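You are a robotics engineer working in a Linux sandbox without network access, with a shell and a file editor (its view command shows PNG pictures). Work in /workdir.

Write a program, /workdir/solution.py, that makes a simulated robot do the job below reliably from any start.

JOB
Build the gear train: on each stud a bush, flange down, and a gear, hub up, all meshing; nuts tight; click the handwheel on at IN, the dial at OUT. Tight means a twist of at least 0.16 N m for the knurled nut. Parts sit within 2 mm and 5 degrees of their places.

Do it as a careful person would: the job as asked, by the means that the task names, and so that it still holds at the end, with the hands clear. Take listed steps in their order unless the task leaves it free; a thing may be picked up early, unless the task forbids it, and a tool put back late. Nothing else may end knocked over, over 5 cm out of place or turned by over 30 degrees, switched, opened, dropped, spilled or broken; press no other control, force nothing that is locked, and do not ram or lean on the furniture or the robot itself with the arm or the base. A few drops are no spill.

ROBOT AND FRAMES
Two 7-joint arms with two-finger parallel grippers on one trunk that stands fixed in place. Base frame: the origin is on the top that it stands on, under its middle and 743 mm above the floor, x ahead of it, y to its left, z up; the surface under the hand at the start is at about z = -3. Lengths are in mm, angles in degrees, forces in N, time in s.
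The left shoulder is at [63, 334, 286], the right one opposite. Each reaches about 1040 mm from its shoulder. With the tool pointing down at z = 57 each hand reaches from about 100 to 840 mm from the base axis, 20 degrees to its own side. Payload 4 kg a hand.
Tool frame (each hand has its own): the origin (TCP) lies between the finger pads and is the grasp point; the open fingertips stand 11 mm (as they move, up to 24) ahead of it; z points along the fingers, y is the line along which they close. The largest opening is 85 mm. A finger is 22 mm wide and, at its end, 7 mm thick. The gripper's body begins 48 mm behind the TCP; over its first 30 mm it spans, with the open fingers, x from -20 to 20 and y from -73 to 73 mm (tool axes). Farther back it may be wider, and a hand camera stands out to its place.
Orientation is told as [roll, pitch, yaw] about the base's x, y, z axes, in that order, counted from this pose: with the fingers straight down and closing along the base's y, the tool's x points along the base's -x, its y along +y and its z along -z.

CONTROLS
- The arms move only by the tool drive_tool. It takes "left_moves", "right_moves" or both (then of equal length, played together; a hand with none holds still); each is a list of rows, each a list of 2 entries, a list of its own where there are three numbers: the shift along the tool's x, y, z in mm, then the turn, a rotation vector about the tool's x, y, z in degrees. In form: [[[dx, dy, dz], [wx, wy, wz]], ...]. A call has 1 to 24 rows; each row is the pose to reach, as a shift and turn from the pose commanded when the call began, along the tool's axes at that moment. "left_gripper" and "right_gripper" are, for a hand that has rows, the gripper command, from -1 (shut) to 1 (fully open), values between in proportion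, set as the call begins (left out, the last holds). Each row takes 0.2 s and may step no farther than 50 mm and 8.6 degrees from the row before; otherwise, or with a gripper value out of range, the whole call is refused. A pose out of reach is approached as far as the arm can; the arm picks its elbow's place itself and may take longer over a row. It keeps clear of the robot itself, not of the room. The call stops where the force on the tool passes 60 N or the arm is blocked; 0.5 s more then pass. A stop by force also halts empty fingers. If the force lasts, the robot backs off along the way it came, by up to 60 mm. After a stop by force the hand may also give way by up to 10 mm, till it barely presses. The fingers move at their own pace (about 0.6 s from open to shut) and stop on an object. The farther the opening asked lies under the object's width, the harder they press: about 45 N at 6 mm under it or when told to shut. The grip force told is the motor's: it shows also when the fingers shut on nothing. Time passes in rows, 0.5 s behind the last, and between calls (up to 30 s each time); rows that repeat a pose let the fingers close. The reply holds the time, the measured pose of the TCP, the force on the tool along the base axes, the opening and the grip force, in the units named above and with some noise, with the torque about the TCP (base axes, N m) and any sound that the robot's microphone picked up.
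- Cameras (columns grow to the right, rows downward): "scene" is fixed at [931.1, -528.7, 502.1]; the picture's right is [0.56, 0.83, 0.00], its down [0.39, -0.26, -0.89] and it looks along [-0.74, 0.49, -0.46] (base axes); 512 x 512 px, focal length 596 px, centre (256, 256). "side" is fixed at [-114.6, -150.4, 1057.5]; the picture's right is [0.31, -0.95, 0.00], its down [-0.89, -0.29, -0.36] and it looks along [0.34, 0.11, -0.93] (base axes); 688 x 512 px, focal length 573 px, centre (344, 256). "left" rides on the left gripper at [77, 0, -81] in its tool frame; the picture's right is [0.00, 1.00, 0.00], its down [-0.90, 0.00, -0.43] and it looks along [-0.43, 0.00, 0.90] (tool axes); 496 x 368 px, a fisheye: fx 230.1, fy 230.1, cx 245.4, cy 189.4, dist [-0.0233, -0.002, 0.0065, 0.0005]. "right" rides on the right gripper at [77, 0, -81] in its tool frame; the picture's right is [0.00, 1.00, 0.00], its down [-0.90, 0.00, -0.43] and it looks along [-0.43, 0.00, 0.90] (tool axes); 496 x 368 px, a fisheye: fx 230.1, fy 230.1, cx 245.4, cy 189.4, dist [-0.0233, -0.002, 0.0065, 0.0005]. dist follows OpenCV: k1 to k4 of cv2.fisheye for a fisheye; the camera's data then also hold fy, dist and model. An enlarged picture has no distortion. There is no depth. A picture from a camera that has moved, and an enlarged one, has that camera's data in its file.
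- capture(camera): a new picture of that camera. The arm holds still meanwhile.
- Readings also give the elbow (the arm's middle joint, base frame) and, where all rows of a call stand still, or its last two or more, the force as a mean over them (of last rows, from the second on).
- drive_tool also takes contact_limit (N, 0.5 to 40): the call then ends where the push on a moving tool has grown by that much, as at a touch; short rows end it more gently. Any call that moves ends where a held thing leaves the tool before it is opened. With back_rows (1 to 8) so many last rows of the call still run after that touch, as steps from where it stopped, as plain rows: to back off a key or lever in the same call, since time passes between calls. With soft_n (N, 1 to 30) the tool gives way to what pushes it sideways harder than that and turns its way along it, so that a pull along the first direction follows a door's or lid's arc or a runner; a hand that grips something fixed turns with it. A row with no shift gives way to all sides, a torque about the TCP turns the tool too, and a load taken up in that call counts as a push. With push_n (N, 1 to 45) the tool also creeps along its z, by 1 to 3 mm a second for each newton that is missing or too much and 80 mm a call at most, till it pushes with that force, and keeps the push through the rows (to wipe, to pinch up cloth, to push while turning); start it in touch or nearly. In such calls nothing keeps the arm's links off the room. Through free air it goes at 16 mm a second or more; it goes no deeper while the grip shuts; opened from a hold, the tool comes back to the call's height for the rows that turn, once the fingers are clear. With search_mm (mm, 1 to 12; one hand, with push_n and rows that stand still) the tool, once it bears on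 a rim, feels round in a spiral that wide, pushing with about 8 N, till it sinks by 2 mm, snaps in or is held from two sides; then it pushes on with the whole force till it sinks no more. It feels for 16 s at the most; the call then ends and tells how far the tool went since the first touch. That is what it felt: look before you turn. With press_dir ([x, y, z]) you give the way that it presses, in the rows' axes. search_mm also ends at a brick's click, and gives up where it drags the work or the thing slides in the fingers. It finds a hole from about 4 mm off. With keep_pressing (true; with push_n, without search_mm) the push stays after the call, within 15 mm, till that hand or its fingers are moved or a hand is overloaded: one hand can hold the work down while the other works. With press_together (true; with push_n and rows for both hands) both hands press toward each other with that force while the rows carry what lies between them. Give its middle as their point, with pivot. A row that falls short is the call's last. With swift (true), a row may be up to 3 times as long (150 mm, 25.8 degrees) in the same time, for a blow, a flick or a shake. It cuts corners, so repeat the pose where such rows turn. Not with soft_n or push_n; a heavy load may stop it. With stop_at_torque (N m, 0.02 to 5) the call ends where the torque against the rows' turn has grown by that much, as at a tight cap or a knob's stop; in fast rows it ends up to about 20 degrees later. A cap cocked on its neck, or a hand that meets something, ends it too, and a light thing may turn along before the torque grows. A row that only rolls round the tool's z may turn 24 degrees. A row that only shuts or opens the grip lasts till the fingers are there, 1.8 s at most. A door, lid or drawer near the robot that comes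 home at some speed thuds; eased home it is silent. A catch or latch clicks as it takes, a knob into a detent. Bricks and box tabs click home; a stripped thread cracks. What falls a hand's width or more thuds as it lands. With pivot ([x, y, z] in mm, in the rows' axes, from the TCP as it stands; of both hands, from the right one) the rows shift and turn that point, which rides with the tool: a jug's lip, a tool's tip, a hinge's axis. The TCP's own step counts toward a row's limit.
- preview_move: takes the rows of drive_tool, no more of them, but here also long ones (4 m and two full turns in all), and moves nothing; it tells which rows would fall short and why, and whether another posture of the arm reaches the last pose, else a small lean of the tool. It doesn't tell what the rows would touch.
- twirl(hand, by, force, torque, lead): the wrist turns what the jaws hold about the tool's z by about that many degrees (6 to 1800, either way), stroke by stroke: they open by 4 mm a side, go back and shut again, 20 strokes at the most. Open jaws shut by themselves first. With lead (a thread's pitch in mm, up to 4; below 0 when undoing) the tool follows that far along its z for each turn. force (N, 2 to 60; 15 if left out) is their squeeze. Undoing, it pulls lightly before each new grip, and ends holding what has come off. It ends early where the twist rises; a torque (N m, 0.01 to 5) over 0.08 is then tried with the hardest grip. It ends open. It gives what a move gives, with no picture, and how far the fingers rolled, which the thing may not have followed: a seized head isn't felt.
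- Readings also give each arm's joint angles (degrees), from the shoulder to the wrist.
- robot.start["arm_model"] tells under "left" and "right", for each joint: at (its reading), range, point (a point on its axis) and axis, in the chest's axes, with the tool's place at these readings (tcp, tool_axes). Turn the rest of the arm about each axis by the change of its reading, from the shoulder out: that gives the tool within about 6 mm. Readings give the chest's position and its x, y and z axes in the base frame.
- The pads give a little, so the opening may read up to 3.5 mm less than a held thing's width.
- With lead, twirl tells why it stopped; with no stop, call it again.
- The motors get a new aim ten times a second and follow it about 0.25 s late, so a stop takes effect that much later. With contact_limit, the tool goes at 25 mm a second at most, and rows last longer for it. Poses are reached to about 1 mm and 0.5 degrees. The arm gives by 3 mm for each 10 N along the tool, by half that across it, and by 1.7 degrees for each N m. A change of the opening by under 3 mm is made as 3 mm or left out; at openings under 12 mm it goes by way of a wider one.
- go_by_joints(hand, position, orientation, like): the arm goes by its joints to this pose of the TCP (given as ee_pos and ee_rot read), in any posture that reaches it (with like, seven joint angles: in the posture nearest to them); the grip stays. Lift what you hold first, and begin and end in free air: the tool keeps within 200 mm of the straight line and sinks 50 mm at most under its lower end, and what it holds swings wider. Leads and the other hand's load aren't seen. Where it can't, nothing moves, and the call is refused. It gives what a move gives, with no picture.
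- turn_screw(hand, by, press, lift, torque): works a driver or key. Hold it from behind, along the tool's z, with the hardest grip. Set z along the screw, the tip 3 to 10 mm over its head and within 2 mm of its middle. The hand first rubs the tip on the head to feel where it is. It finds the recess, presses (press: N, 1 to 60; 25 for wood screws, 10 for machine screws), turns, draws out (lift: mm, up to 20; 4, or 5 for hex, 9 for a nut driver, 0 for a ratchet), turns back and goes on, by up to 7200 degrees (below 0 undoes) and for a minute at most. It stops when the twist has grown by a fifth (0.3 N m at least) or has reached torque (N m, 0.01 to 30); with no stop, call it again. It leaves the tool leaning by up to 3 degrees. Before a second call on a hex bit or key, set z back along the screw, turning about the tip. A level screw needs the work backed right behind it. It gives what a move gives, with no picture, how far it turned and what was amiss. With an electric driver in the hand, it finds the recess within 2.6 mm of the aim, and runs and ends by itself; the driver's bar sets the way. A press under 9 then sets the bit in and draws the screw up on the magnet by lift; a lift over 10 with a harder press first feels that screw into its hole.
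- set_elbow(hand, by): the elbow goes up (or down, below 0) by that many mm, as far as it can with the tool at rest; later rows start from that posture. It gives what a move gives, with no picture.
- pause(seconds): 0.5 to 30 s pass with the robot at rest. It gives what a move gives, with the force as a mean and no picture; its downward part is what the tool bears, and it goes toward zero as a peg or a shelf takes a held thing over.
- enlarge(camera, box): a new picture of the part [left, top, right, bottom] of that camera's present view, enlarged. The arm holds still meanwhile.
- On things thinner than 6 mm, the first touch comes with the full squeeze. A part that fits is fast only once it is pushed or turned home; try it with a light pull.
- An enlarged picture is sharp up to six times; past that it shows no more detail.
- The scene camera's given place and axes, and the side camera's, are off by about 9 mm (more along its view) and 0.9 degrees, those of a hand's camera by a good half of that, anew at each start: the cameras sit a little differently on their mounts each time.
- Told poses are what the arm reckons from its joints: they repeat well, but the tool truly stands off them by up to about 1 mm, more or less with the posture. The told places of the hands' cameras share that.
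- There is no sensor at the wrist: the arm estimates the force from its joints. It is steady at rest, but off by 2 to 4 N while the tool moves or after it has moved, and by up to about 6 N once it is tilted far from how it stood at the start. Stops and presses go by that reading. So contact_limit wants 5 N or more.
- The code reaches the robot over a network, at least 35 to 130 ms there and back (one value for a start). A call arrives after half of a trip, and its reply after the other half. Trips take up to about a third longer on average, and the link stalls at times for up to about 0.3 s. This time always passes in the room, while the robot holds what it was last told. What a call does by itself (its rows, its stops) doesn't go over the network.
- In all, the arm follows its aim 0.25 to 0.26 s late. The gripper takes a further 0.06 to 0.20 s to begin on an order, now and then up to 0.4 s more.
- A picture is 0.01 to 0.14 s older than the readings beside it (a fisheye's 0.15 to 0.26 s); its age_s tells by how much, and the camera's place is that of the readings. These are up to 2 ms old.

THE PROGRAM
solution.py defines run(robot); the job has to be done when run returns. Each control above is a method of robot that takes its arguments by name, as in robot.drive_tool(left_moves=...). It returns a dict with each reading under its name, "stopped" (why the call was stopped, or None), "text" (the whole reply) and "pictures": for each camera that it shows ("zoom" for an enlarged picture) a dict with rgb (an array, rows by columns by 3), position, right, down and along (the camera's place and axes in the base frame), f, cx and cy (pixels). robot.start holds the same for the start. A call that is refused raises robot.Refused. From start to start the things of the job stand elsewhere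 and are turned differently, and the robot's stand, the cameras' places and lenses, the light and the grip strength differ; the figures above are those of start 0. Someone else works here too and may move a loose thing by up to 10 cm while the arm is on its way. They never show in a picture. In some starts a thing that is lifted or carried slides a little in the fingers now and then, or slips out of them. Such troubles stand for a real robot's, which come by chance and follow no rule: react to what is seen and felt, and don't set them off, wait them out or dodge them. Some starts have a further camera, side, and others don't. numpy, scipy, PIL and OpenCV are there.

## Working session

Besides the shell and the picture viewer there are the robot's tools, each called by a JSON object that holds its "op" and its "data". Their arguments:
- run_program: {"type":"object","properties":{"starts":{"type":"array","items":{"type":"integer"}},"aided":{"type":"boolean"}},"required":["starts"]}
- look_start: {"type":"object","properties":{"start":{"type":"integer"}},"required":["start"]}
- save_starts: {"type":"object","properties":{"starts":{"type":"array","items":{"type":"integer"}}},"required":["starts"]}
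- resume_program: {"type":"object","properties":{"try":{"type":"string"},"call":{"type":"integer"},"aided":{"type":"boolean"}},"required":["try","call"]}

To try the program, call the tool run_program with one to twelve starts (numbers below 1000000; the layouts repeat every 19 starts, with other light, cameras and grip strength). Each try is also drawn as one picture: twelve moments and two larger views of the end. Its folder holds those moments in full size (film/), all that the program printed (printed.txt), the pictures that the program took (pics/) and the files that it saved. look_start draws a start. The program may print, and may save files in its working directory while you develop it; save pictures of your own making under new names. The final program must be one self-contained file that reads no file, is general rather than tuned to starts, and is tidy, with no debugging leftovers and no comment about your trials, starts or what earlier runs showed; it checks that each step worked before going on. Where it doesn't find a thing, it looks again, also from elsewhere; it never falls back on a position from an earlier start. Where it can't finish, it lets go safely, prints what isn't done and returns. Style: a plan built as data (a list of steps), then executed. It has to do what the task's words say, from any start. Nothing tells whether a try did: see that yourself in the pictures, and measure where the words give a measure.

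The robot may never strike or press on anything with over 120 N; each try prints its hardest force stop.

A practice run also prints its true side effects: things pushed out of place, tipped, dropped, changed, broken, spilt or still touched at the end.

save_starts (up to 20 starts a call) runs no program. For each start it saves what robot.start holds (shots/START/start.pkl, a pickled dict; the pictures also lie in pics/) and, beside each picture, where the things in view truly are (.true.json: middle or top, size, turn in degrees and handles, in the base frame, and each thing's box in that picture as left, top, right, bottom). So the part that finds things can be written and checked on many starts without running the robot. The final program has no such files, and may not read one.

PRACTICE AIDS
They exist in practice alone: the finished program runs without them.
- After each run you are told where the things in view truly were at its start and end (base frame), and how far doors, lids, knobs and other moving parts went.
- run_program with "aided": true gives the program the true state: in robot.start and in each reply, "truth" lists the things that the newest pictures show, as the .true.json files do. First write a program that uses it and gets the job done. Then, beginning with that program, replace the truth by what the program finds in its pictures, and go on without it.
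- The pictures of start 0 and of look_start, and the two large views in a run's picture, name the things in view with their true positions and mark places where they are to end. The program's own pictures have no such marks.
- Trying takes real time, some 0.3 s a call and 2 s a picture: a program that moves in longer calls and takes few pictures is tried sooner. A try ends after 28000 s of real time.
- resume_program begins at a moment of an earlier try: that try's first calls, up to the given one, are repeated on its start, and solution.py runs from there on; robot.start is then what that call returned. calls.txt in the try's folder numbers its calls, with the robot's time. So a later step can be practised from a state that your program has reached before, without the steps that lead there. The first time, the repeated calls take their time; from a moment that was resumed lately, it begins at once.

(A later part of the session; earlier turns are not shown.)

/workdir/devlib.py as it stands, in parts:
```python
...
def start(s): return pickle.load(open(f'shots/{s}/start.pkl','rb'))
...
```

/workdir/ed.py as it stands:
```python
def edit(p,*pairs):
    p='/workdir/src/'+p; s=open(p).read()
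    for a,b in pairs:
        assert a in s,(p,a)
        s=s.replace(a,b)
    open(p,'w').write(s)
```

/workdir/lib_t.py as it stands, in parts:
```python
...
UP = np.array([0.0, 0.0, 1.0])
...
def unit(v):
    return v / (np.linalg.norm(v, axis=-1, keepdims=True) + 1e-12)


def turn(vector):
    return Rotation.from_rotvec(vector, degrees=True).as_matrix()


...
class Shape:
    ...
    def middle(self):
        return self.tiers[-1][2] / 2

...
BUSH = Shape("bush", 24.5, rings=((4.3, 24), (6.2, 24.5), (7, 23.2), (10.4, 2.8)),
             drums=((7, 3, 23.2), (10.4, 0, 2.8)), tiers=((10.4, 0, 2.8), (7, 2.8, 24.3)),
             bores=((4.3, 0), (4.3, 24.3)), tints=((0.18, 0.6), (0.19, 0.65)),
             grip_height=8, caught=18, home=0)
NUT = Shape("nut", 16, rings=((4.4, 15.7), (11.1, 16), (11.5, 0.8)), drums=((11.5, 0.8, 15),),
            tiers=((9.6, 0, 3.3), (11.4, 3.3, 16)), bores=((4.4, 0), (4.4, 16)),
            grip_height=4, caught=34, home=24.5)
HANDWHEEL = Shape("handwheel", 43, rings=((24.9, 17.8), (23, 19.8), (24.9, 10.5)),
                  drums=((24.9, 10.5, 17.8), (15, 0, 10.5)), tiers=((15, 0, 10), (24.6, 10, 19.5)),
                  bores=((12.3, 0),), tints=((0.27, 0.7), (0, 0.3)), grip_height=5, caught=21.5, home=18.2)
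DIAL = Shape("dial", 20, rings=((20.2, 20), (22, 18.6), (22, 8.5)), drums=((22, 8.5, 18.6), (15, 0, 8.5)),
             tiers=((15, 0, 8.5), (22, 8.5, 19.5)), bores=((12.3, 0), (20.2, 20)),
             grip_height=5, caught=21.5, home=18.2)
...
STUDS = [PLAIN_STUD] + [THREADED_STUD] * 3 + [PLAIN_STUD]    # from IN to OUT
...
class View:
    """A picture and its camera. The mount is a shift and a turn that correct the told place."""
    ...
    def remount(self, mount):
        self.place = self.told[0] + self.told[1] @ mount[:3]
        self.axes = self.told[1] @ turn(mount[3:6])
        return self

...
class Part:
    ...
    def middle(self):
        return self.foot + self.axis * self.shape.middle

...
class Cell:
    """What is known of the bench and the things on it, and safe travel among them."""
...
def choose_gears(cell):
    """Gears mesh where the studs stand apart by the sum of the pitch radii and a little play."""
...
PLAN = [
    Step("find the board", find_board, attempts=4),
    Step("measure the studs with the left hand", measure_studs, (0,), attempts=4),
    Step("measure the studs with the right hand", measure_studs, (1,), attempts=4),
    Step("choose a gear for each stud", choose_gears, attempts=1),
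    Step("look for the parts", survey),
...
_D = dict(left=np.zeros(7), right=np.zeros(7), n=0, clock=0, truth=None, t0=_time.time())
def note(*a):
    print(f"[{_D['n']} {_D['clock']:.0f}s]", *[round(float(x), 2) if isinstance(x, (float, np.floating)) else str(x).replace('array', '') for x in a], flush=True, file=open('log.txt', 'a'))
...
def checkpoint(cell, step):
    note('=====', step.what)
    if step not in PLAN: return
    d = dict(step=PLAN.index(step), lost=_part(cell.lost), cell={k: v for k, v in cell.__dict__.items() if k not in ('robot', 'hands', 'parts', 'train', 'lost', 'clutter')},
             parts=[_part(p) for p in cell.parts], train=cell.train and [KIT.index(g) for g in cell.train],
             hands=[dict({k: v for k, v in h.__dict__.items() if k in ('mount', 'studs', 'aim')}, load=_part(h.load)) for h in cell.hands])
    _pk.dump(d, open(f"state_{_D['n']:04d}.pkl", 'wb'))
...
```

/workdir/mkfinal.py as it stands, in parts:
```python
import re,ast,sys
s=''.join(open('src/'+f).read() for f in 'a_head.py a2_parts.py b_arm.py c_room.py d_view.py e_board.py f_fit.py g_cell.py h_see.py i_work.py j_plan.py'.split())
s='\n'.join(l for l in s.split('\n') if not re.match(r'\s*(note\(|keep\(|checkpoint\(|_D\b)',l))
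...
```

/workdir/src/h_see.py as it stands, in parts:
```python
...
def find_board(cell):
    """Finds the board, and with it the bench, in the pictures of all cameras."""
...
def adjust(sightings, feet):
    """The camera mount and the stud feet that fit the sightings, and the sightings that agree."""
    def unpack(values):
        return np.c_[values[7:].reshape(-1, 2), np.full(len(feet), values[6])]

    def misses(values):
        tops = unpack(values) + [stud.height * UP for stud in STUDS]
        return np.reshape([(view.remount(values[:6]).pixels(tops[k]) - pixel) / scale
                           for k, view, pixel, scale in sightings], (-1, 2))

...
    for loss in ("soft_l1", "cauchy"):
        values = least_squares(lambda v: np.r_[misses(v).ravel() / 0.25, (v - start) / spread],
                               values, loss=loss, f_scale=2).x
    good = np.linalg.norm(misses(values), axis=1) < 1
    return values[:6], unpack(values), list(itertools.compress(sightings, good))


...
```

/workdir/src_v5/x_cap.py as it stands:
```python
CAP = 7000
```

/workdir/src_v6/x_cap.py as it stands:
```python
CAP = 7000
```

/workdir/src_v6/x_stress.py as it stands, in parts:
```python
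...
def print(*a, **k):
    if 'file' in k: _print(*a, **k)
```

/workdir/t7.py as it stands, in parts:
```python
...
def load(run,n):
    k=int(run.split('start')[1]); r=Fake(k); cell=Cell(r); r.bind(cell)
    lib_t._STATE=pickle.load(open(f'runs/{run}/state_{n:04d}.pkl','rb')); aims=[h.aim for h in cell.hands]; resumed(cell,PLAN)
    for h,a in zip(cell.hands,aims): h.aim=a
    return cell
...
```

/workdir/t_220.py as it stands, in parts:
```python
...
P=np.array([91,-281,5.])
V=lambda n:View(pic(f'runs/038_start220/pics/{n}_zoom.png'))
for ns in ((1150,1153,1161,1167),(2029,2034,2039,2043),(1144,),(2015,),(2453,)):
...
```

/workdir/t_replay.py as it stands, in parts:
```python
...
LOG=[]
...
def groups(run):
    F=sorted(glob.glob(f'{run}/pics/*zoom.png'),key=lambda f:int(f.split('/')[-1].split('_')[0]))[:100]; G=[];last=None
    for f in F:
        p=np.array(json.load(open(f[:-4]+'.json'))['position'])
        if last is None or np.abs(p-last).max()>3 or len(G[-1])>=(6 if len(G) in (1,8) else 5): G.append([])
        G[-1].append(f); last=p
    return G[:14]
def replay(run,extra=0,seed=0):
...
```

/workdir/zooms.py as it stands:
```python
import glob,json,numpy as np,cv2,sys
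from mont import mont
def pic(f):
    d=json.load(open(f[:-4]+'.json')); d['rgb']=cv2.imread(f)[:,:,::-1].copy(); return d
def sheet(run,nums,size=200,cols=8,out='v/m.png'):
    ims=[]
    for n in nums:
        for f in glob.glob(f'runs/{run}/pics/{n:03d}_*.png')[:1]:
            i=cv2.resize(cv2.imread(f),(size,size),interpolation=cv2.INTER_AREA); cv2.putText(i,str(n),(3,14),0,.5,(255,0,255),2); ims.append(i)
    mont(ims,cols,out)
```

```bash
cd /workdir && sed -i 's/    return G\[:14\]/    G=G[:14]; G.insert(8,G[7][1:]); G.insert(1,G[0][1:]); return G/' t_replay.py && cat > t_220b.py <<'EOF'
from t_replay import *
import base64
cell,o=replay('runs/038_start220'); choose_gears(cell)
for l in LOG: print(*l[:5])
print([len(g) for g in groups('runs/038_start220')])
S=cell.hands[0].studs; z=cell.middle[2]
cell.parts=[Part(BUSH,S[k],stud=k) for k in range(5)]+[Part(cell.train[k],S[k]+2.8*UP,stud=k) for k in range(5)]+[Part(NUT,S[k]+24.5*UP,stud=k) for k in (1,2)]+[Part(HANDWHEEL,np.array([94,180,z])),Part(DIAL,np.array([629,107,z]))]
cell.lost=Part(NUT,np.array([400,-20,100.]))
del cell.hidden
lib_t._D['n']=0; checkpoint(cell,PLAN[17])
EOF
python t_220b.py; awk 'NR>=880 && NR<=1075 {printf "%s:%s ", $1, substr($4,1,2)}' runs/038_start220/calls.txt
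```

```text
stance 5 5 5 [-0.01 -0.02  0.06  0.   -0.   -0.  ]
stance 10 10 10 [-0. -0.  0.  0. -0. -0.]
stance 15 15 15 [-4.07  1.04 -2.96  0.21  0.24  0.14]
stance 20 20 20 [-4.56  3.03 -2.82  0.59  0.35 -0.11]
stance 25 25 25 [-3.99  2.95 -3.51  0.54  0.23 -0.36]
stance 30 30 30 [-3.31  3.09 -3.23  0.59  0.1  -0.38]
stance 35 35 35 [-3.29  3.45 -3.51  0.66  0.1  -0.33]
stance 40 40 40 [-3.43  3.36 -3.82  0.64  0.12 -0.35]
calibrated [ 4.88 36.87 37.02] left [-3.42  3.33 -3.8   0.63  0.12 -0.35] [305.56   6.97  17.98 345.9   25.47  17.98 387.68   0.95  17.98 433.21  26.85  17.98 485.3    5.34  17.98]
stance 5 5 5 [-0.13 -0.71 -0.12  0.06 -0.01  0.  ]
stance 10 10 10 [-0.03 -0.18  0.    0.02 -0.    0.  ]
stance 15 15 15 [-1.67 -3.13 -5.33 -0.05  0.37  0.22]
stance 20 20 19 [-2.85 -4.92  1.5  -0.14  0.67  0.88]
stance 25 25 22 [-2.01 -1.5   3.27  0.54  0.47  0.05]
stance 30 30 24 [-0.42 -5.76 -1.96 -0.32  0.12  0.45]
stance 35 35 29 [-0.62 -5.18 -3.25 -0.23  0.21  0.36]
stance 40 40 34 [-0.72 -5.15 -3.35 -0.23  0.24  0.36]
calibrated [ 5.36 29.41 30.16] right [-0.76 -5.13 -3.35 -0.22  0.25  0.37] [307.26   6.7   17.71 347.39  24.95  17.71 388.9    0.45  17.71 434.42  26.15  17.71 486.1    4.7   17.71]
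[6, 5, 5, 5, 5, 5, 5, 5, 6, 5, 5, 5, 5, 5, 5, 5]
880:go 881:go 882:go 883:go 884:go 885:go 886:go 887:pa 888:en 889:go 890:pa 891:en 892:go 893:go 894:go 895:go 896:go 897:go 898:go 899:go 900:go 901:go 902:pa 903:en 904:go 905:go 906:go 907:go 908:go 909:go 910:go 911:go 912:go 913:go 914:pa 915:en 916:go 917:go 918:go 919:go 920:pr 921:dr 922:pa 923:en 924:dr 925:dr 926:dr 927:dr 928:dr 929:dr 930:dr 931:go 932:go 933:go 934:go 935:pr 936:dr 937:dr 938:dr 939:dr 940:dr 941:go 942:pa 943:ca 944:en 945:en 946:go 947:go 948:go 949:go 950:go 951:go 952:pa 953:en 954:go 955:pa 956:en 957:go 958:go 959:go 960:go 961:go 962:pa 963:en 964:go 965:go 966:go 967:go 968:pa 969:en 970:go 971:go 972:go 973:go 974:go 975:pr 976:dr 977:pa 978:en 979:dr 980:dr 981:dr 982:dr 983:dr 984:dr 985:dr 986:go 987:go 988:go 989:go 990:go 991:go 992:dr 993:go 994:go 995:pa 996:ca 997:go 998:go 999:go 1000:go 1001:go 1002:go 1003:pa 1004:en 1005:go 1006:go 1007:go 1008:go 1009:pa 1010:en 1011:go 1012:go 1013:go 1014:go 1015:go 1016:go 1017:go 1018:pa 1019:en 1020:go 1021:pa 1022:en 1023:go 1024:pa 1025:ca 1026:en 1027:en 1028:en 1029:go 1030:pa 1031:en 1032:go 1033:pa 1034:en 1035:go 1036:go 1037:go 1038:go 1039:go 1040:go 1041:pa 1042:en 1043:go 1044:pa 1045:en 1046:go 1047:pa 1048:ca 1049:go 1050:pa 1051:en 1052:go 1053:go 1054:go 1055:go 1056:pa 1057:en 1058:go 1059:pa 1060:en 1061:go 1062:go 1063:go 1064:go 1065:go 1066:pa 1067:en 1068:go 1069:pa 1070:ca 1071:en 1072:en 1073:go 1074:go 1075:go 
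```

```bash
cd /workdir && python - <<'EOF'
from ed import edit
edit('h_see.py',("""    for loss in ("soft_l1", "cauchy"):
""","""    for loss, scale in (("soft_l1", 2), ("cauchy", 6)):
"""),("values, loss=loss, f_scale=2).x","values, loss=loss, f_scale=scale).x"),("good = np.linalg.norm(misses(values), axis=1) < 1\n","good = np.linalg.norm(misses(values), axis=1) < 2.5\n    _D['misses'] = misses(values)\n"))
EOF
./build.sh; cp final_v2.py solution.py; cat mkfinal.py | head -20; cat > t_rep3.py <<'EOF'
from t_replay import *
adj=lib_t.adjust; T=[]
def spy(s,g):
    o=adj(s,g); T.append(np.linalg.norm(lib_t._D['misses'],axis=1)); return o
lib_t.adjust=spy
for run in sys.argv[1:]:
    T.clear(); c,o=replay(run); print(run[5:],*o[0][:5],'|',*o[1]); print('  ',*T[9].round(1)); print('  ',*T[-1].round(1))
EOF
export OMP_NUM_THREADS=1 OPENBLAS_NUM_THREADS=1; (python t_rep3.py runs/038_start220 runs/038_start217 runs/033_start205 > o1.txt 2>&1 &  python t_rep3.py runs/033_start202 runs/023_start111 runs/023_start100 > o2.txt 2>&1; wait); cat o1.txt o2.txt
```

```text
import re,ast,sys
s=''.join(open('src/'+f).read() for f in 'a_head.py a2_parts.py b_arm.py c_room.py d_view.py e_board.py f_fit.py g_cell.py h_see.py i_work.py j_plan.py'.split())
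s='\n'.join(l for l in s.split('\n') if not re.match(r'\s*(note\(|keep\(|checkpoint\(|_D\b)',l))
s=s.replace('resumed(cell, PLAN)','PLAN'); s=re.sub(r'\n{4,}','\n\n\n',s).rstrip()+'\n'
open('solution.py','w').write(s)
t=ast.parse(s)
for i,l in enumerate(s.split('\n'),1):
    if len(l)>110: print(i,len(l),l)
loads={n.id for n in ast.walk(t) if isinstance(n,ast.Name) and isinstance(n.ctx,ast.Load)}|{n.attr for n in ast.walk(t) if isinstance(n,ast.Attribute) and isinstance(n.ctx,ast.Load)}
import builtins
stores={n.id for n in ast.walk(t) if isinstance(n,ast.Name) and isinstance(n.ctx,ast.Store)}|{n.name for n in ast.walk(t) if isinstance(n,(ast.FunctionDef,ast.ClassDef,ast.ExceptHandler))}|{n.arg for n in ast.walk(t) if isinstance(n,ast.arg)}|{(a.asname or a.name) for n in ast.walk(t) if isinstance(n,(ast.Import,ast.ImportFrom)) for a in n.names}
print('unused',stores-loads); print('undefined',{n.id for n in ast.walk(t) if isinstance(n,ast.Name)}-stores-set(dir(builtins)))
for f in ast.walk(t):
    if isinstance(f,ast.FunctionDef):
        N=[n for n in ast.walk(f) if isinstance(n,ast.Name)]
        u=({n.id for n in N if isinstance(n.ctx,ast.Store)}|{a.arg for a in f.args.args})-{n.id for n in N if isinstance(n.ctx,ast.Load)}-{'_','self'}
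        if u: print(f.name,u)
print(s.count('\n'),'lines')
038_start220 1 [ 4.9 36.9] [-3.4  3.3 -3.8  0.6  0.1 -0.3] 40 40 | 1 [ 6.6 37.1] [-0.3 -4.4 -2.9 -0.1  0.2  0.1] 40 40 [1.57 1.03 0.89]
   0.1 0.2 0.1 0.2 0.1 0.1 0.2 0.1 0.2 0.1 0.3 0.1 0.1 0.2 0.4 0.3 0.1 0.1 0.1 0.3 0.3 0.1 0.1 0.1 0.3 0.1 0.2 0.2 0.2 0.2 0.3 0.3 0.2 0.1 0.2 0.1 0.3 0.2 0.1 0.0
   0.5 0.7 0.6 0.5 0.1 0.5 0.7 0.6 0.5 0.1 1.2 1.2 1.2 1.4 1.5 0.7 0.7 0.6 0.7 0.6 1.0 0.8 0.6 0.4 0.1 0.4 0.4 0.2 0.1 0.2 0.6 0.5 0.6 0.5 0.4 0.2 0.1 0.1 0.1 0.4
038_start217 1 [ 4.9 38.1] [ 2.   1.9 -4.5  0.   0.1 -0.1] 40 40 | 1 [ 5.3 39.4] [ 2.1 -0.8 -2.8  0.1  0.2 -0.7] 40 40 [1.32 0.55 0.35]
   0.6 0.4 0.4 0.5 0.6 0.6 0.4 0.4 0.5 0.6 0.6 0.6 0.5 0.5 0.7 0.3 0.3 0.2 0.1 0.2 1.7 1.6 1.4 1.1 0.7 0.3 0.3 0.2 0.2 0.7 0.5 0.5 0.8 1.1 1.6 0.4 0.3 0.3 0.4 0.5
   0.1 0.1 0.1 0.1 0.1 0.1 0.1 0.1 0.1 0.1 0.2 0.2 0.1 0.1 0.1 0.1 0.1 0.1 0.1 0.2 0.2 0.1 0.1 0.1 0.1 0.2 0.0 0.1 0.0 0.2 0.2 0.2 0.2 0.1 0.1 0.1 0.1 0.0 0.1 0.2
033_start205 1 [ 3.6 31.3] [-6.4  0.7 11.3 -1.  -0.3 -0.1] 39 34 | 1 [ 5.3 36.9] [-6.  -4.3  3.5  0.2  0.1  0. ] 40 40 [1.03 1.03 0.21]
   0.2 0.3 0.3 0.4 0.5 0.2 0.3 0.3 0.4 0.5 0.5 0.5 0.5 0.6 0.7 0.7 0.4 0.8 1.4 2.6 0.3 0.4 0.7 0.6 0.3 0.4 0.1 0.1 0.1 0.2 0.4 0.7 0.8 1.3 1.4
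   0.1 0.1 0.1 0.1 0.2 0.1 0.1 0.1 0.1 0.2 0.3 0.2 0.1 0.2 0.1 0.1 0.2 0.3 0.4 0.4 0.3 0.1 0.0 0.1 0.2 0.3 0.1 0.1 0.1 0.2 0.4 0.3 0.2 0.3 0.1 0.2 0.1 0.1 0.1 0.1
033_start202 1 [ 4.9 34.5] [ 2.8 -2.  -0.4  0.1  0.1  0.2] 39 39 | 1 [ 4.5 36.4] [-1.2 -5.   7.1 -0.4  0.5 -0.5] 37 37 [0.23 0.85 1.27]
   0.2 0.1 0.1 0.1 0.2 0.2 0.1 0.1 0.1 0.2 0.3 0.3 0.3 0.3 0.4 0.4 0.3 0.4 0.4 0.5 0.6 0.2 0.2 0.2 0.2 0.4 0.1 0.0 0.2 0.3 0.2 0.2 0.3 0.4 0.1 0.1 0.2 0.3 0.1
   0.4 0.2 0.1 0.1 0.1 0.4 0.2 0.1 0.1 0.1 0.7 0.6 0.8 0.8 1.0 0.5 0.3 0.3 0.3 0.5 0.3 0.3 0.3 0.6 0.6 0.6 0.6 0.7 0.6 0.4 0.3 0.4 0.5 0.5 0.4 0.5 0.7
023_start111 1 [ 4.9 37. ] [-1.9  1.1  0.3  0.4  0.6  0.5] 40 40 | 1 [ 5.3 36.1] [ 3.3 -2.1 -1.9  0.2  0.2  0.3] 40 40 [0.59 1.94 0.58]
   0.5 0.5 0.6 0.6 0.5 0.5 0.5 0.6 0.6 0.5 1.2 0.7 0.6 0.3 0.5 0.1 0.1 0.1 0.4 0.9 0.6 0.4 0.1 0.1 0.1 0.8 0.7 1.0 1.0 1.4 0.4 0.6 0.5 0.6 0.6 0.1 0.1 0.4 0.5 0.6
   0.2 0.1 0.0 0.2 0.1 0.2 0.1 0.0 0.2 0.1 0.2 0.2 0.0 0.2 0.2 0.5 0.2 0.1 0.2 0.2 0.2 0.4 0.4 0.3 0.2 0.2 0.2 0.2 0.2 0.2 0.4 0.2 0.2 0.1 0.2 0.1 0.1 0.1 0.1 0.2
023_start100 1 [ 4.7 32.8] [  1.6  -3.3 -15.6  -0.7  -1.5  -0.1] 39 39 | 1 [ 4.2 27. ] [-4.8 -4.3  6.8  0.  -0.1 -0.3] 38 38 [1.26 0.47 1.23]
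   0.4 0.6 0.5 0.5 0.0 0.4 0.6 0.5 0.5 0.0 1.7 0.7 0.4 0.5 1.6 0.9 0.5 0.7 0.7 1.5 1.0 0.8 0.7 1.1 0.3 0.5 0.7 1.1 2.2 1.2 0.2 0.3 0.5 0.2 0.7 0.3 0.5 0.8 1.2
   0.1 0.1 0.1 0.0 0.1 0.1 0.1 0.1 0.0 0.1 0.3 0.1 0.1 0.1 0.1 0.3 0.2 0.2 0.2 0.1 0.3 0.2 0.1 0.3 0.1 0.1 0.0 0.2 0.0 0.1 0.2 0.1 0.1 0.2 0.1 0.1 0.2 0.1
```

```bash
cd /workdir && cat > t_rep4.py <<'EOF'
from t_replay import *
adj=lib_t.adjust; T=[]
def spy(s,g):
    o=adj(s,g); T.append(([(k,v.told,(p-v.centre)/v.f) for k,v,p,sc in o[2]],o[0],o[1])); return o
lib_t.adjust=spy
for run in sys.argv[1:]:
    T.clear()
    try: replay(run); pickle.dump([T[9],T[19]],open(f'v/cal_{run[5:]}.pkl','wb'))
    except Exception as e: print(run,e)
EOF
export OMP_NUM_THREADS=1 OPENBLAS_NUM_THREADS=1; (python t_rep4.py runs/038_start* runs/023_start10[0-5] > o1.txt 2>&1 &  python t_rep4.py runs/033_start* runs/023_start10[6-9] runs/023_start11* > o2.txt 2>&1; wait); cat o1.txt o2.txt
```

```text
runs/023_start103 list index out of range
```

```bash
cd /workdir && cat > t_rep5.py <<'EOF'
import glob,pickle,json
from lib_t import *
def fit(S,m,feet,use):
    K=np.array([s[0] for s in S]); P=np.array([s[1][0] for s in S]); A=np.array([s[1][1] for s in S]); U=np.array([s[2] for s in S])
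    H=np.array([s.height for s in STUDS]); E=unit(U)*np.arctan(np.linalg.norm(U,axis=1))[:,None]
    def res(v):
        e=v[17:]*use
        tops=np.c_[v[7:17].reshape(5,2),v[6]+H][K]; place=P+A@v[:3]; ax=A@turn(v[3:6]); L=np.einsum('ni,nij->nj',tops-place,ax)
        th=np.arctan2(np.hypot(L[:,0],L[:,1]),L[:,2])[:,None]; F=unit(L[:,:2])*th*(1+e[0]/100+e[3]/100*th**2)+e[1:3]/230
        return ((F-E)*np.linalg.norm(L,axis=1)[:,None])
    x0=np.r_[np.zeros(6),feet[0,2],feet[:,:2].ravel(),np.zeros(4)]; sp=np.r_[4,4,7,.5,.5,.5,6,[20]*10,2,4,4,2]
    r=least_squares(lambda v:np.r_[res(v).ravel()/.25,(v-x0)/sp],x0); return r.x,np.sqrt((res(r.x)**2).sum(1).mean())
for f in sorted(glob.glob('v/cal_*.pkl')):
    C=pickle.load(open(f,'rb')); O=[[fit(*c,np.array(u)) for u in ([0,0,0,0],[1,0,0,0],[1,1,1,1])] for c in C]
    print(f[-7:-4],end=' ')
    for o in O: print(np.array([a[1] for a in o]),o[1][0][17].round(1),o[2][0][17:].round(1),end=' | ')
    print(np.array([np.abs(a[0]-b[0])[6:17].max() for a,b in zip(*O)]))
EOF
python t_rep5.py | tr -s ' '
```

```text
100 [0.81 0.79 0.74] -1.2 [-0.6 2.1 1.8 -2.6] | [0.15 0.15 0.15] 0.0 [ 0.1 -0.4 -0.6 -0.1] | [1.39 1.4 1.32]
101 [0.13 0.12 0.12] 0.2 [ 0.2 -0.4 -0.5 0. ] | [0.14 0.13 0.13] -0.3 [-0.3 0.1 0.1 -0.1] | [0.41 0.45 0.44]
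102 [0.21 0.21 0.2 ] -0.2 [-0.2 0.7 -0.2 0.3] | [0.14 0.13 0.13] 0.1 [ 0.1 -0.9 -0.5 -0. ] | [0.44 0.4 0.4 ]
104 [0.23 0.23 0.2 ] -0.3 [-0.3 1.4 -2.6 0. ] | [0.24 0.23 0.22] -0.5 [-0.5 0.5 0.4 0.4] | [0.4 0.42 0.33]
105 [0.17 0.17 0.16] 0.1 [ 0.1 -0.9 -1.4 -0.3] | [0.24 0.23 0.23] -0.2 [-0.2 -1.3 -0.2 -0.1] | [0.57 0.53 0.55]
106 [0.15 0.15 0.15] -0.0 [-0. 0.2 -0.6 0.1] | [0.22 0.22 0.22] 0.1 [ 0.1 -0.9 -0.5 0. ] | [1.79 1.78 1.77]
107 [0.16 0.16 0.16] -0.1 [-0. -0.2 -0.5 -0.2] | [0.2 0.2 0.19] -0.2 [-0.3 -1.1 -1.4 0. ] | [0.54 0.51 0.45]
108 [0.2 0.2 0.19] -0.3 [-0.4 -0. -1.3 0.3] | [0.12 0.11 0.11] 0.4 [ 0.4 0.3 -0.4 -0.1] | [0.45 0.45 0.49]
109 [0.46 0.41 0.4 ] -1.4 [-1.4 -2. -0.5 0.4] | [0.18 0.18 0.17] 0.4 [ 0.4 -0.2 0.3 -0.3] | [0.61 0.81 0.88]
110 [0.12 0.12 0.11] 0.0 [ 0. 0.1 -2.1 -0.3] | [0.28 0.28 0.27] 0.1 [0.1 0.8 1.2 0.2] | [0.67 0.68 0.65]
111 [0.57 0.57 0.54] 0.1 [ 0.1 -5. 0.2 0.6] | [0.2 0.2 0.18] -0.2 [-0. -1.5 -0.8 -0.5] | [1.91 1.93 1.89]
200 [0.19 0.19 0.17] -0.3 [-0.2 1.3 -1.4 -0.7] | [0.15 0.14 0.14] -0.4 [-0.4 -1.1 -0.9 -0.1] | [0.37 0.32 0.37]
201 [0.32 0.31 0.28] -0.5 [-0.9 -1.4 0.1 0.9] | [0.36 0.34 0.29] -0.8 [-1. -0.5 -0.8 1. ] | [1.91 1.93 2.03]
202 [0.26 0.26 0.26] -0.1 [ 0. -0.8 0.1 -0.5] | [0.48 0.48 0.44] 0.6 [ 0.7 -2.7 -2.7 -0.7] | [1.34 1.45 1.79]
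203 [0.28 0.28 0.24] 0.1 [ 0.4 -1.7 2.8 -1.2] | [0.2 0.18 0.18] 0.6 [ 0.7 0.4 -0.5 -0.3] | [0.78 0.75 0.72]
204 [0.43 0.41 0.37] 1.0 [ 1.1 3.6 -2.5 -0.5] | [0.26 0.26 0.23] -0.3 [-0. -0.5 -1.8 -0.9] | [1.35 1.49 1.44]
205 [0.57 0.55 0.53] -0.8 [-0.7 -0. -4.2 -0.7] | [0.19 0.19 0.18] -0.1 [-0. -0.6 -0.4 -0.2] | [1.11 1.25 1.05]
206 [0.17 0.17 0.16] 0.1 [ 0.2 -0.3 -0.4 -0.4] | [0.22 0.22 0.21] 0.3 [ 0.3 1.5 -0.6 -0. ] | [0.44 0.43 0.43]
207 [0.36 0.36 0.34] -0.5 [-0.4 2.2 -1.3 -0.6] | [0.18 0.18 0.18] -0.0 [ 0.1 -1. -0.2 -0.3] | [1.41 1.36 1.33]
208 [0.16 0.16 0.16] 0.1 [ 0.3 1. -0.6 -0.6] | [0.15 0.15 0.14] -0.0 [ 0. -0.2 -1.5 -0.2] | [0.64 0.64 0.62]
209 [0.15 0.15 0.15] -0.1 [ 0. -1. -0.4 -0.3] | [0.17 0.17 0.15] 0.0 [ 0. 0. -2.2 0.5] | [0.55 0.53 0.58]
210 [0.4 0.4 0.39] 0.1 [ 0.2 1.3 -1. -0.4] | [0.32 0.32 0.3 ] -0.4 [-0.5 -0.2 -2. 0.3] | [0.73 0.68 0.67]
211 [0.15 0.15 0.15] 0.0 [ 0.1 0.5 0.2 -0.1] | [0.17 0.16 0.14] -0.4 [-0.3 2.1 -0.5 -0.3] | [0.72 0.79 0.65]
212 [0.14 0.14 0.14] -0.0 [ 0. -0.1 -0.1 -0.3] | [0.25 0.24 0.21] 0.6 [ 0.7 0.2 -0.7 -0.5] | [0.49 0.47 0.47]
213 [0.2 0.2 0.19] 0.2 [ 0.3 -1.3 -0.5 -0.4] | [0.21 0.21 0.19] -0.1 [-0.1 2.5 -0.5 -0.1] | [0.65 0.68 0.71]
214 [0.26 0.26 0.25] 0.0 [ 0.2 -0.3 -1.5 -0.7] | [0.15 0.15 0.14] 0.1 [ 0.1 -0.9 -0.2 -0.2] | [0.75 0.75 0.82]
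215 [0.15 0.15 0.14] -0.1 [-0. -0.5 -0.6 -0.1] | [0.25 0.25 0.24] 0.3 [ 0.5 -1.3 -0.7 -0.5] | [1.35 1.38 1.43]
216 [0.25 0.24 0.22] -0.4 [-0.4 -1.4 -1.2 -0.2] | [0.2 0.18 0.17] 0.5 [ 0.5 1.2 -0.4 -0.2] | [0.93 1.05 1.05]
217 [0.66 0.66 0.62] 0.4 [ 0.8 1.9 -4. -2. ] | [0.12 0.12 0.1 ] -0.2 [-0.2 -1.5 0.3 -0.3] | [1.31 1.27 1.36]
218 [0.16 0.15 0.15] -0.2 [-0.3 -0.5 0.5 0.2] | [0.14 0.13 0.13] -0.4 [-0.4 0.7 -0.4 -0.1] | [0.58 0.62 0.58]
219 [0.14 0.14 0.14] -0.0 [ 0. -0.5 -1.4 -0.7] | [0.18 0.17 0.15] -0.3 [-0.4 -3.7 -0.9 0.1] | [0.24 0.24 0.27]
220 [0.19 0.18 0.17] -0.4 [-0.2 -1.6 0.1 -0.5] | [0.65 0.65 0.64] 0.5 [ 0.5 -1. 1.6 -0.1] | [1.54 1.67 1.55]
221 [0.21 0.21 0.2 ] -0.1 [ 0.1 -0.5 -0.7 -0.7] | [0.14 0.14 0.13] -0.1 [-0. -0. -0.6 -0.4] | [0.44 0.44 0.49]
222 [0.24 0.22 0.21] -0.7 [-0.7 -0.4 -1.1 0.2] | [0.23 0.22 0.22] 0.6 [ 0.6 0.1 0.5 -0.1] | [0.87 0.98 0.99]
223 [0.15 0.15 0.14] 0.0 [ 0. -0.1 -1.4 -0.2] | [0.2 0.19 0.19] -0.2 [-0.3 -1.4 -0.2 0.2] | [0.78 0.77 0.79]
```

```bash
cd /workdir && sed -i "/_D\['misses'\]/d" src/h_see.py && ./build.sh x_cap.py && python t_220b.py >/dev/null && mv state_0000.pkl runs/038_start220/state_0992.pkl && python - <<'EOF'
import pickle
pickle.dump(pickle.load(open('shots/11/start.pkl','rb'))['arm_model'],open('runs/038_start220/arm_model.pkl','wb'))
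EOF
python res.py 038_start220 992; rm -f log.txt
```

```text
(no output)
```

{"op": "resume_program", "data": {"try": "038_start220", "call": 992, "aided": true}}

```text
start 220: the program ran to its end; ended at 3387 s after 550 calls; force stops 0; side effects: none; picture: runs/040_start220/film.png
truly, at the start (base frame, mm): gear bush middle [224.0, -59.0, 6.0], turned -66.0 degrees; smallest train gear middle [546.0, -139.0, 4.0], turned -15.0 degrees; gear bush middle [227.0, 184.0, 6.0], turned -107.0 degrees; large train gear middle [446.0, -190.0, 4.0], turned -127.0 degrees; gear bush middle [371.0, 120.0, 6.0], turned -35.0 degrees; small train gear middle [105.0, -16.0, 4.0], turned 109.0 degrees; gear bush middle [642.0, -208.0, 6.0], turned 97.0 degrees; largest train gear middle [43.0, -112.0, 4.0], turned 112.0 degrees; gear bush middle [395.0, -88.0, 6.0], turned 13.0 degrees; medium train gear middle [588.0, 292.0, 4.0], turned -116.0 degrees; knurled nut middle [88.0, 81.0, 2.0], turned 170.0 degrees; knurled nut middle [518.0, 143.0, 2.0], turned 175.0 degrees; knurled nut middle [571.0, 99.0, 2.0], turned -146.0 degrees; handwheel middle [94.0, 180.0, 15.0], turned -85.0 degrees; dial middle [629.0, 107.0, 4.0], turned 166.0 degrees
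truly, at the end (base frame, mm): gear bush middle [388.0, 1.0, 30.0], turned -79.0 degrees; smallest train gear middle [306.0, 7.0, 31.0], turned 0.0 degrees; gear bush middle [434.0, 26.0, 30.0], turned -143.0 degrees; large train gear middle [346.0, 25.0, 31.0], turned -98.0 degrees; gear bush middle [346.0, 25.0, 30.0], turned -55.0 degrees; small train gear middle [388.0, 1.0, 31.0], turned -123.0 degrees; gear bush middle [486.0, 5.0, 30.0], turned 105.0 degrees; largest train gear middle [434.0, 26.0, 31.0], turned 162.0 degrees; gear bush middle [306.0, 7.0, 30.0], turned 20.0 degrees; medium train gear middle [486.0, 5.0, 31.0], turned 177.0 degrees; knurled nut middle [434.0, 27.0, 50.0], turned -16.0 degrees; knurled nut middle [346.0, 25.0, 50.0], turned 159.0 degrees; knurled nut middle [388.0, 1.0, 50.0], turned 170.0 degrees; handwheel middle [306.0, 7.0, 57.0], turned -115.0 degrees; dial middle [486.0, 5.0, 46.0], turned -26.0 degrees
The nut bears 0.35 N m.
dial clicked on at OUT: the dial is not in the fingers any more
dial clicked on at OUT: the dial is not in the fingers any more
The gear train is built.
```

```bash
cd /workdir && cp final_v2.py solution.py; grep -v -E "recognise|   spot|twirl|   drive" runs/040_start220/log.txt | cut -c1-190 | head -70
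```

```text
[995 1862s] ===== nut tight on stud 4
[1004 1881s] no path left [  22.7   23.8  -68.7  112.1 -126.8  -51.1  106.1] [165.    0.    0.  120.    0.   60.  106.1]
[1022 1934s] examine [431.    11.    25.09] nut 0.2 [474.6  -37.    26.29] [-0.03  0.98  0.22] []
[1036 1993s] examine [474.6  -37.    25.09] nut 0.14 [476.6  -35.7   23.79] [-0.43  0.9   0.07] []
[1039 2004s] no path left [ 34.8  62.4  28.   42.9 140.6 -99.3 144.4] [150.    0.    0.  120.    0.   60.  144.4]
[1060 2065s] examine [361.    11.    25.09] nut 0.13 [309.6  -35.2   22.99] [-0.02 -0.97 -0.26] []
[1080 2137s] REFUSED go_by_joints left [ 88.  11. -63.   5. -22. 112.  64.] [-60.  50.   0.  45.  -0.  85.  59.] [  63.   35. -109.    9.  -53.  109.   26.] 
[1089 2156s] no path left [ 14.8  44.9   0.6  78.1 -26.9  66.8 -61.3] [135.   25.    0.   90.    0.   65.  -61.3]
[1098 2181s] examine [501.    11.    25.09] nut 0.17 [555.6   18.9   11.39] [-0.01 -0.82 -0.58] []
[1126 2269s] examine [291.    11.    25.09] nut 0.13 [233.7   16.9    7.49] [ 0.61 -0.08 -0.79] []
[1150 2366s] STRAY left [121.8   2.1 -21.9  13.7  12.8  60.2 104.7] [143.42   0.    -0.95  11.72   0.97 108.68  89.1 ] [122.1   1.2 -27.9  10.1   6.5 109.3  88.5]
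[1151 2368s] STRAY left [122.1   1.2 -27.9  10.1   6.5 109.3  88.5] [150.    0.    0.   45.    0.  110.   89.1] [118.6   1.1 -32.7  44.    1.2 110.1  88.5]
[1154 2376s] examine [ 517.23 -319.87   25.09] nut 0.63 [ 524.33 -333.47    0.89] [ 0.03 -0.   -1.  ] []
[1161 2419s] take nut left [ 524.33 -333.47    9.09] lean 65.0 851.16
[1164 2422s] tumbled sight [-1.  1.  0.] 0.71
[1167 2428s] gripped 22.7 [ 0.13 -0.46 15.16] true [('urled nut', ([-13.68,   0.02,  21.25]), 180, 70.0)]
[1180 2455s] put aside 75.2 [ 420.22 -140.86    7.18] 3.92 [('urled nut', ([ 1.91, -0.42, 28.25]), 75, -155.0)]
[1186 2462s] TILTED knurled nut [435.0, -142.0, 5.0] 90
[1205 2507s] no path left [ 14.4  45.9   1.3  64.4 -20.7  85.7 -48.7] [150.    0.    0.   90.    0.   90.  -48.7]
[1215 2538s] examine [431.    11.    25.09] nut 0.24 [478.8  -38.4   21.19] [ 0.06 -0.93 -0.37] []
[1227 2593s] no path left [-136.8  -38.6  139.2   92.    52.5   71.7   57.7] [ 22.31  53.01   0.01  61.99 -22.48  78.17 -55.06]
[1240 2633s] examine [478.8  -38.4   25.09] nut 0.12 [481.4  -37.7   21.79] [-0.1  -0.9  -0.42] []
[1264 2692s] STRAY left [113.    1.8 -27.9 109.   27.9  88.9  84.9] [150.    0.    0.   90.    0.   90.   70.7] [115.2   1.  -35.2  89.1   0.6  89.9  70.2]
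[1268 2701s] examine [ 435.02 -140.08   25.09] nut 0.53 [ 433.72 -142.68    4.99] [ 0.89  0.45 -0.08] [('urled nut', [435.0, -142.0, 5.0], 90)]
[1270 2729s] take nut right [ 426.6  -146.26    5.67] lean -30.0 167.1
[1273 2731s] tumbled sight [ 0. -1.  0.] 0.8
[1276 2736s] gripped 22.7 [-6.96 -0.03 21.72] true [('urled nut', ([ 9.92, -0.96, 31.22]), 90, -64.0)]
[1286 2759s] put aside 4.27 [ 420.4  -139.38   -1.46] 4.74 [('urled nut', ([-5.42, -0.04, 21.47]), 0, -16.0)]
[1295 2777s] take nut left [ 420.4  -139.38   -6.91] lean 0.0 40.72
[1303 2786s] grip score 0.73
[1303 2786s] gripped 22.3 [-0.92  0.8  27.11] true [('urled nut', ([-0.16, -0.49, 26.2 ]), 0, -16.0)]
[1310 2792s] held 22.3 slid [ 0.02  0.4  -0.25] 0.67 true [('urled nut', ([-0.45, -0.59, 26.4 ]), 0, -1.0)]
[1312 2796s] lower 22.5 [-0.73  0.79 30.87] [-0.86  0.65 -1.  ]
[1347 2999s] proof 0.01 0.35 [0.38 0.4  0.38 0.38 0.34 0.21] 51.0
[1353 3004s] on stud nut [ 0.   0.  23.5] 0.7 [('gear bush', [434.0, 26.0, 30.0], 0), ('rain gear', [434.0, 26.0, 31.0], 0), ('urled nut', [434.0, 27.0, 50.0], 0)]
[1354 3005s] ===== handwheel clicked on at IN
[1360 3021s] take handwheel right [ 94.   180.    -6.91] lean 0.0 47.84
[1368 3030s] grip score 0.57
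[1368 3030s] gripped 49.7 [-0.44  0.61 25.12] true [('handwheel', ([ 1.08,  0.39, 24.21]), 0, -85.0)]
[1381 3052s] held 49.7 slid [-0.   -0.2   0.25] 0.51 true [('handwheel', ([ 0.83,  0.49, 24.  ]), 0, -115.0)]
[1383 3056s] lower 16.2 [-0.3   0.86 19.34] [-3.23  0.48 -0.22]
[1387 3060s] press 0.0:3 -0.1:9 -0.2:18 -0.4:27 SNAP 17.85 [('rain gear', ([ 0.93,  0.52, 38.8 ]), 0, 0.0), ('gear bush', ([ 0.94,  0.52, 41.8 ]), 0, 20.0), ('urled nut', ([-42.44,   7.56,  
[1393 3065s] on stud handwheel [-0.44  1.54 19.2 ] 0.45 [('rain gear', [306.0, 7.0, 31.0], 0), ('gear bush', [306.0, 7.0, 30.0], 0), ('handwheel', [306.0, 7.0, 57.0], 0)]
[1394 3066s] ===== dial clicked on at OUT
[1400 3081s] take dial left [629.   107.    -6.91] lean 0.0 42.99
[1408 3090s] grip score 0.82
[1408 3090s] gripped 43.6 [-0.24  0.56 26.1 ] true [('dial', ([ 0.68,  0.19, 25.2 ]), 0, 166.0)]
[1410 3092s] TROUBLE dial clicked on at OUT the dial is not in the fingers any more
[1410 3092s] dropped at [626.89 106.99  48.  ] [230.89  95.99  54.91]
[1411 3094s] ===== dial clicked on at OUT
[1436 3145s] examine [627.35 130.92  25.09] dial 0.79 [631.62 108.32   3.65] [ 0.   -0.03  1.  ] [('dial', [632.0, 109.0, 4.0], 0)]
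[1438 3175s] take dial left [631.62 108.32  -6.91] lean 0.0 37.99
[1446 3184s] grip score 0.78
[1446 3184s] gripped 43.2 [-0.62  0.18 27.1 ] true [('dial', ([ 1.44, -0.51, 26.2 ]), 0, 160.0)]
[1450 3189s]    go_by_joints {'stopped': 'stopped (left hand): the held thing left the tool (M)', 'heard': 'thud', 'stopped (left hand)': 'the held thing left the tool (M)'}
[1451 3191s] TROUBLE dial clicked on at OUT the dial is not in the fingers any more
[1451 3191s] dropped at [596.58  72.04 117.3 ] [200.58  61.04 124.22]
[1451 3191s] ===== dial clicked on at OUT
[1454 3196s] TILTED dial [628.0, 79.0, 12.0] 56
[1459 3207s] STRAY left [ 91.    1.6 -17.  120.2   1.1  82.4 -63.4] [122.45  -0.46  -7.76 114.82  -0.04  83.12 -50.5 ] [101.2   0.1 -29.3 114.3   0.3  83.1 -50.9]
[1465 3225s] STRAY left [151.2   0.4 -13.8  89.7   0.1  90.  -79.4] [143.85   0.6   29.5  120.3   -9.16  71.   -75.96] [121.8   1.1   7.  119.7  -9.   71.  -76.8]
[1476 3253s] STRAY left [ 92.7   0.3 -40.1 107.2  14.3  85.6  71.4] [165.    0.    0.   90.    0.   90.   75.2] [131.7   1.1 -33.6  89.1   0.4  90.1  75. ]
[1479 3263s] examine [619.82  78.49  25.09] dial 0.55 [628.98  78.49  12.22] [0.66 0.48 0.58] [('dial', [628.0, 79.0, 12.0], 56)]
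[1487 3310s] take dial left [622.57  73.8    6.09] lean 0.0 66.7
[1490 3312s] tumbled sight [-1.  0.  0.] 0.94
[1493 3317s] gripped 43.2 [-11.35   0.15  21.33] true [('dial', ([-3.05, -0.22, 43.41]), 56, 18.0)]
[1506 3346s] put aside 0.81 [ 419.72 -160.23   -5.87] 0.83 [('dial', ([-12.09,   0.01,  22.24]), 1, 4.0)]
[1513 3356s] take dial left [ 419.72 -160.23   -6.91] lean 0.0 43.69
[1521 3365s] grip score 0.73
[1521 3365s] gripped 43.2 [-0.38  0.46 26.3 ] true [('dial', ([ 1.  ,  0.25, 25.4 ]), 0, 4.0)]
```

```bash
cd /workdir && sed -n '/^def face_board/,/^def square_up/p;/^def sightings_in/,/^def choose_gears/p' src/h_see.py | cut -c1-140; cat > src/x_mount.py <<'EOF'
PLAN = PLAN[:4]
_view_init = View.__init__
def _shaken(self, picture, mount=None):
    _view_init(self, picture, None)
    if self.told[0][2] < 1000 and (picture.get("model") == "fisheye" or "cx" in picture and not _D.get("first")):
        self.remount(_D["extra"]); self.told = self.place, self.axes
    self.remount(np.zeros(6) if mount is None else mount)
View.__init__ = _shaken
_cell_init = Cell.__init__
def _cell(self, robot):
    e = np.random.default_rng(int(abs(robot.start["left_ee_pos"][0]) * 10)).normal(0, 1, 6)
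    _D["extra"] = e / np.sqrt(np.mean(e ** 2)) * 1.5 * [3.5, 3.5, 7, .4, .4, .4]; _D["first"] = True; note("extra", _D["extra"])
    _cell_init(self, robot)
Cell.__init__ = _cell
def _find(cell):
    find_board(cell); _D["first"] = False
PLAN[0].action = _find
EOF
./build.sh x_mount.py
```

```text
def face_board(cell, hand, earlier, distance, aside):
    """Looks at the board: from above, then a little differently, so that the studs are not mixed up
    while the camera's mount is unknown, then from where it differs most from the earlier looks."""
    yaws, leans, distances = combinations(np.arange(0, 360, 30), [0, 25, 50], [190, 240, 320])
    places, axes = view_poses(hand, cell.middle + 55 * UP + aside * heading(cell.yaw),
                              cell.yaw + yaws, leans, distances)
    costs = np.abs(distances - distance) / 2 + cell.whim(len(yaws))
    if not earlier:
        costs += 2 * np.abs(leans - 25) + 80 * np.abs(heading(yaws)[:, 0])
    elif len(earlier) == 1:
        costs += 6 * np.abs(np.linalg.norm(turn_vector(earlier[0].T @ axes), axis=1) - 45)
    else:
        costs -= [150 * np.log(variety(earlier + [one]) + 0.03) @ [1, 0.3, 0.3] for one in axes]
    row = cell.middle + 55 * UP + np.linspace(-100, 100, 9)[:, None] * heading(cell.yaw)
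    ways = cell.ways(hand, places[:, None], axes, costs)
    for way in ways:
        lens = hand.outlook(way.places[0], way.axes[0])
        way.cost += 15 * cell.hidden(lens, row, hand, way.postures[0], 7).sum()
    return cell.enter(ways, "look at the board").axes[0]


def square_up(cell, view):
def sightings_in(looks, mount, feet, reach):
    """Yields the close-ups that show their stud within the reach, with its top's pixel and the scale."""
    for k, view in looks:
        foot, score = match(view.remount(mount), STUDS[k], feet[k], reach)
        if score > 0.42:
            top = refine(view, STUDS[k], foot)[0] + STUDS[k].height * UP
            yield k, view, view.pixels(top), magnification(view, top)


def adjust(sightings, feet):
    """The camera mount and the stud feet that fit the sightings, and the sightings that agree."""
    def unpack(values):
        return np.c_[values[7:].reshape(-1, 2), np.full(len(feet), values[6])]

    def misses(values):
        tops = unpack(values) + [stud.height * UP for stud in STUDS]
        return np.reshape([(view.remount(values[:6]).pixels(tops[k]) - pixel) / scale
                           for k, view, pixel, scale in sightings], (-1, 2))

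    values = start = np.r_[np.zeros(6), feet[0, 2], feet[:, :2].ravel()]
    spread = np.r_[4, 4, 7, [0.5] * 3, 6, [20] * 2 * len(feet)]
    for loss, scale in (("soft_l1", 2), ("cauchy", 6)):
        values = least_squares(lambda v: np.r_[misses(v).ravel() / 0.25, (v - start) / spread],
                               values, loss=loss, f_scale=scale).x
    good = np.linalg.norm(misses(values), axis=1) < 2.5
    return values[:6], unpack(values), list(itertools.compress(sightings, good))


def measure_studs(cell, side):
    """Sights the studs from several sides, which also tells how the camera sits on its mount."""
    hand, sides, looks, sightings = cell.hands[side], [], [], []
    hand.mount, known = np.zeros(6), cell.other(hand).studs
    for stance in ((320, 0), (240, 0), (190, 0), (190, -70), (240, 70), (190, -70), (190, 70), (190, 0)):
        sides.append(face_board(cell, hand, sides, *stance))
        if len(sides) == 1:
            overview = hand.close_up(cell.middle + PLATE_HEIGHT * UP, 170)
            square_up(cell, overview)
            feet = rough_studs(cell, overview) if known is None else known
        tops, lens = feet + [stud.height * UP for stud in STUDS], hand.outlook(*hand.pose())
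        shown = np.flatnonzero(lens.shows(tops, 20) & ~cell.hidden(lens, tops, margin=5))
        new = [(k, hand.close_up(tops[k], 30)) for k in shown]
        looks += new
        sightings += sightings_in(new, hand.mount, feet, 20)
        hand.mount, feet, _ = adjust(sightings, feet)
        note("stance", len(looks), len(sightings), len(_), hand.mount)
    for reach in (10, 4):
        hand.mount, feet, good = adjust(list(sightings_in(looks, hand.mount, feet, reach)), feet)
    note("calibrated", variety([view.axes for _, view, *_ in good]), hand.name, hand.mount, feet.ravel(), apart(feet[1:], feet[:-1]), len(lo
    if (np.bincount([k for k, *_ in good], minlength=len(STUDS)).min() < 3 or len(good) < 0.7 * len(looks)
            or variety([view.axes for _, view, *_ in good])[0] < 0.6):
        raise Trouble("the studs were not seen well enough")
    hand.studs, cell.middle[2] = feet, feet[0, 2] - PLATE_HEIGHT
    square_up(cell, overview.remount(hand.mount))


def choose_gears(cell):
```

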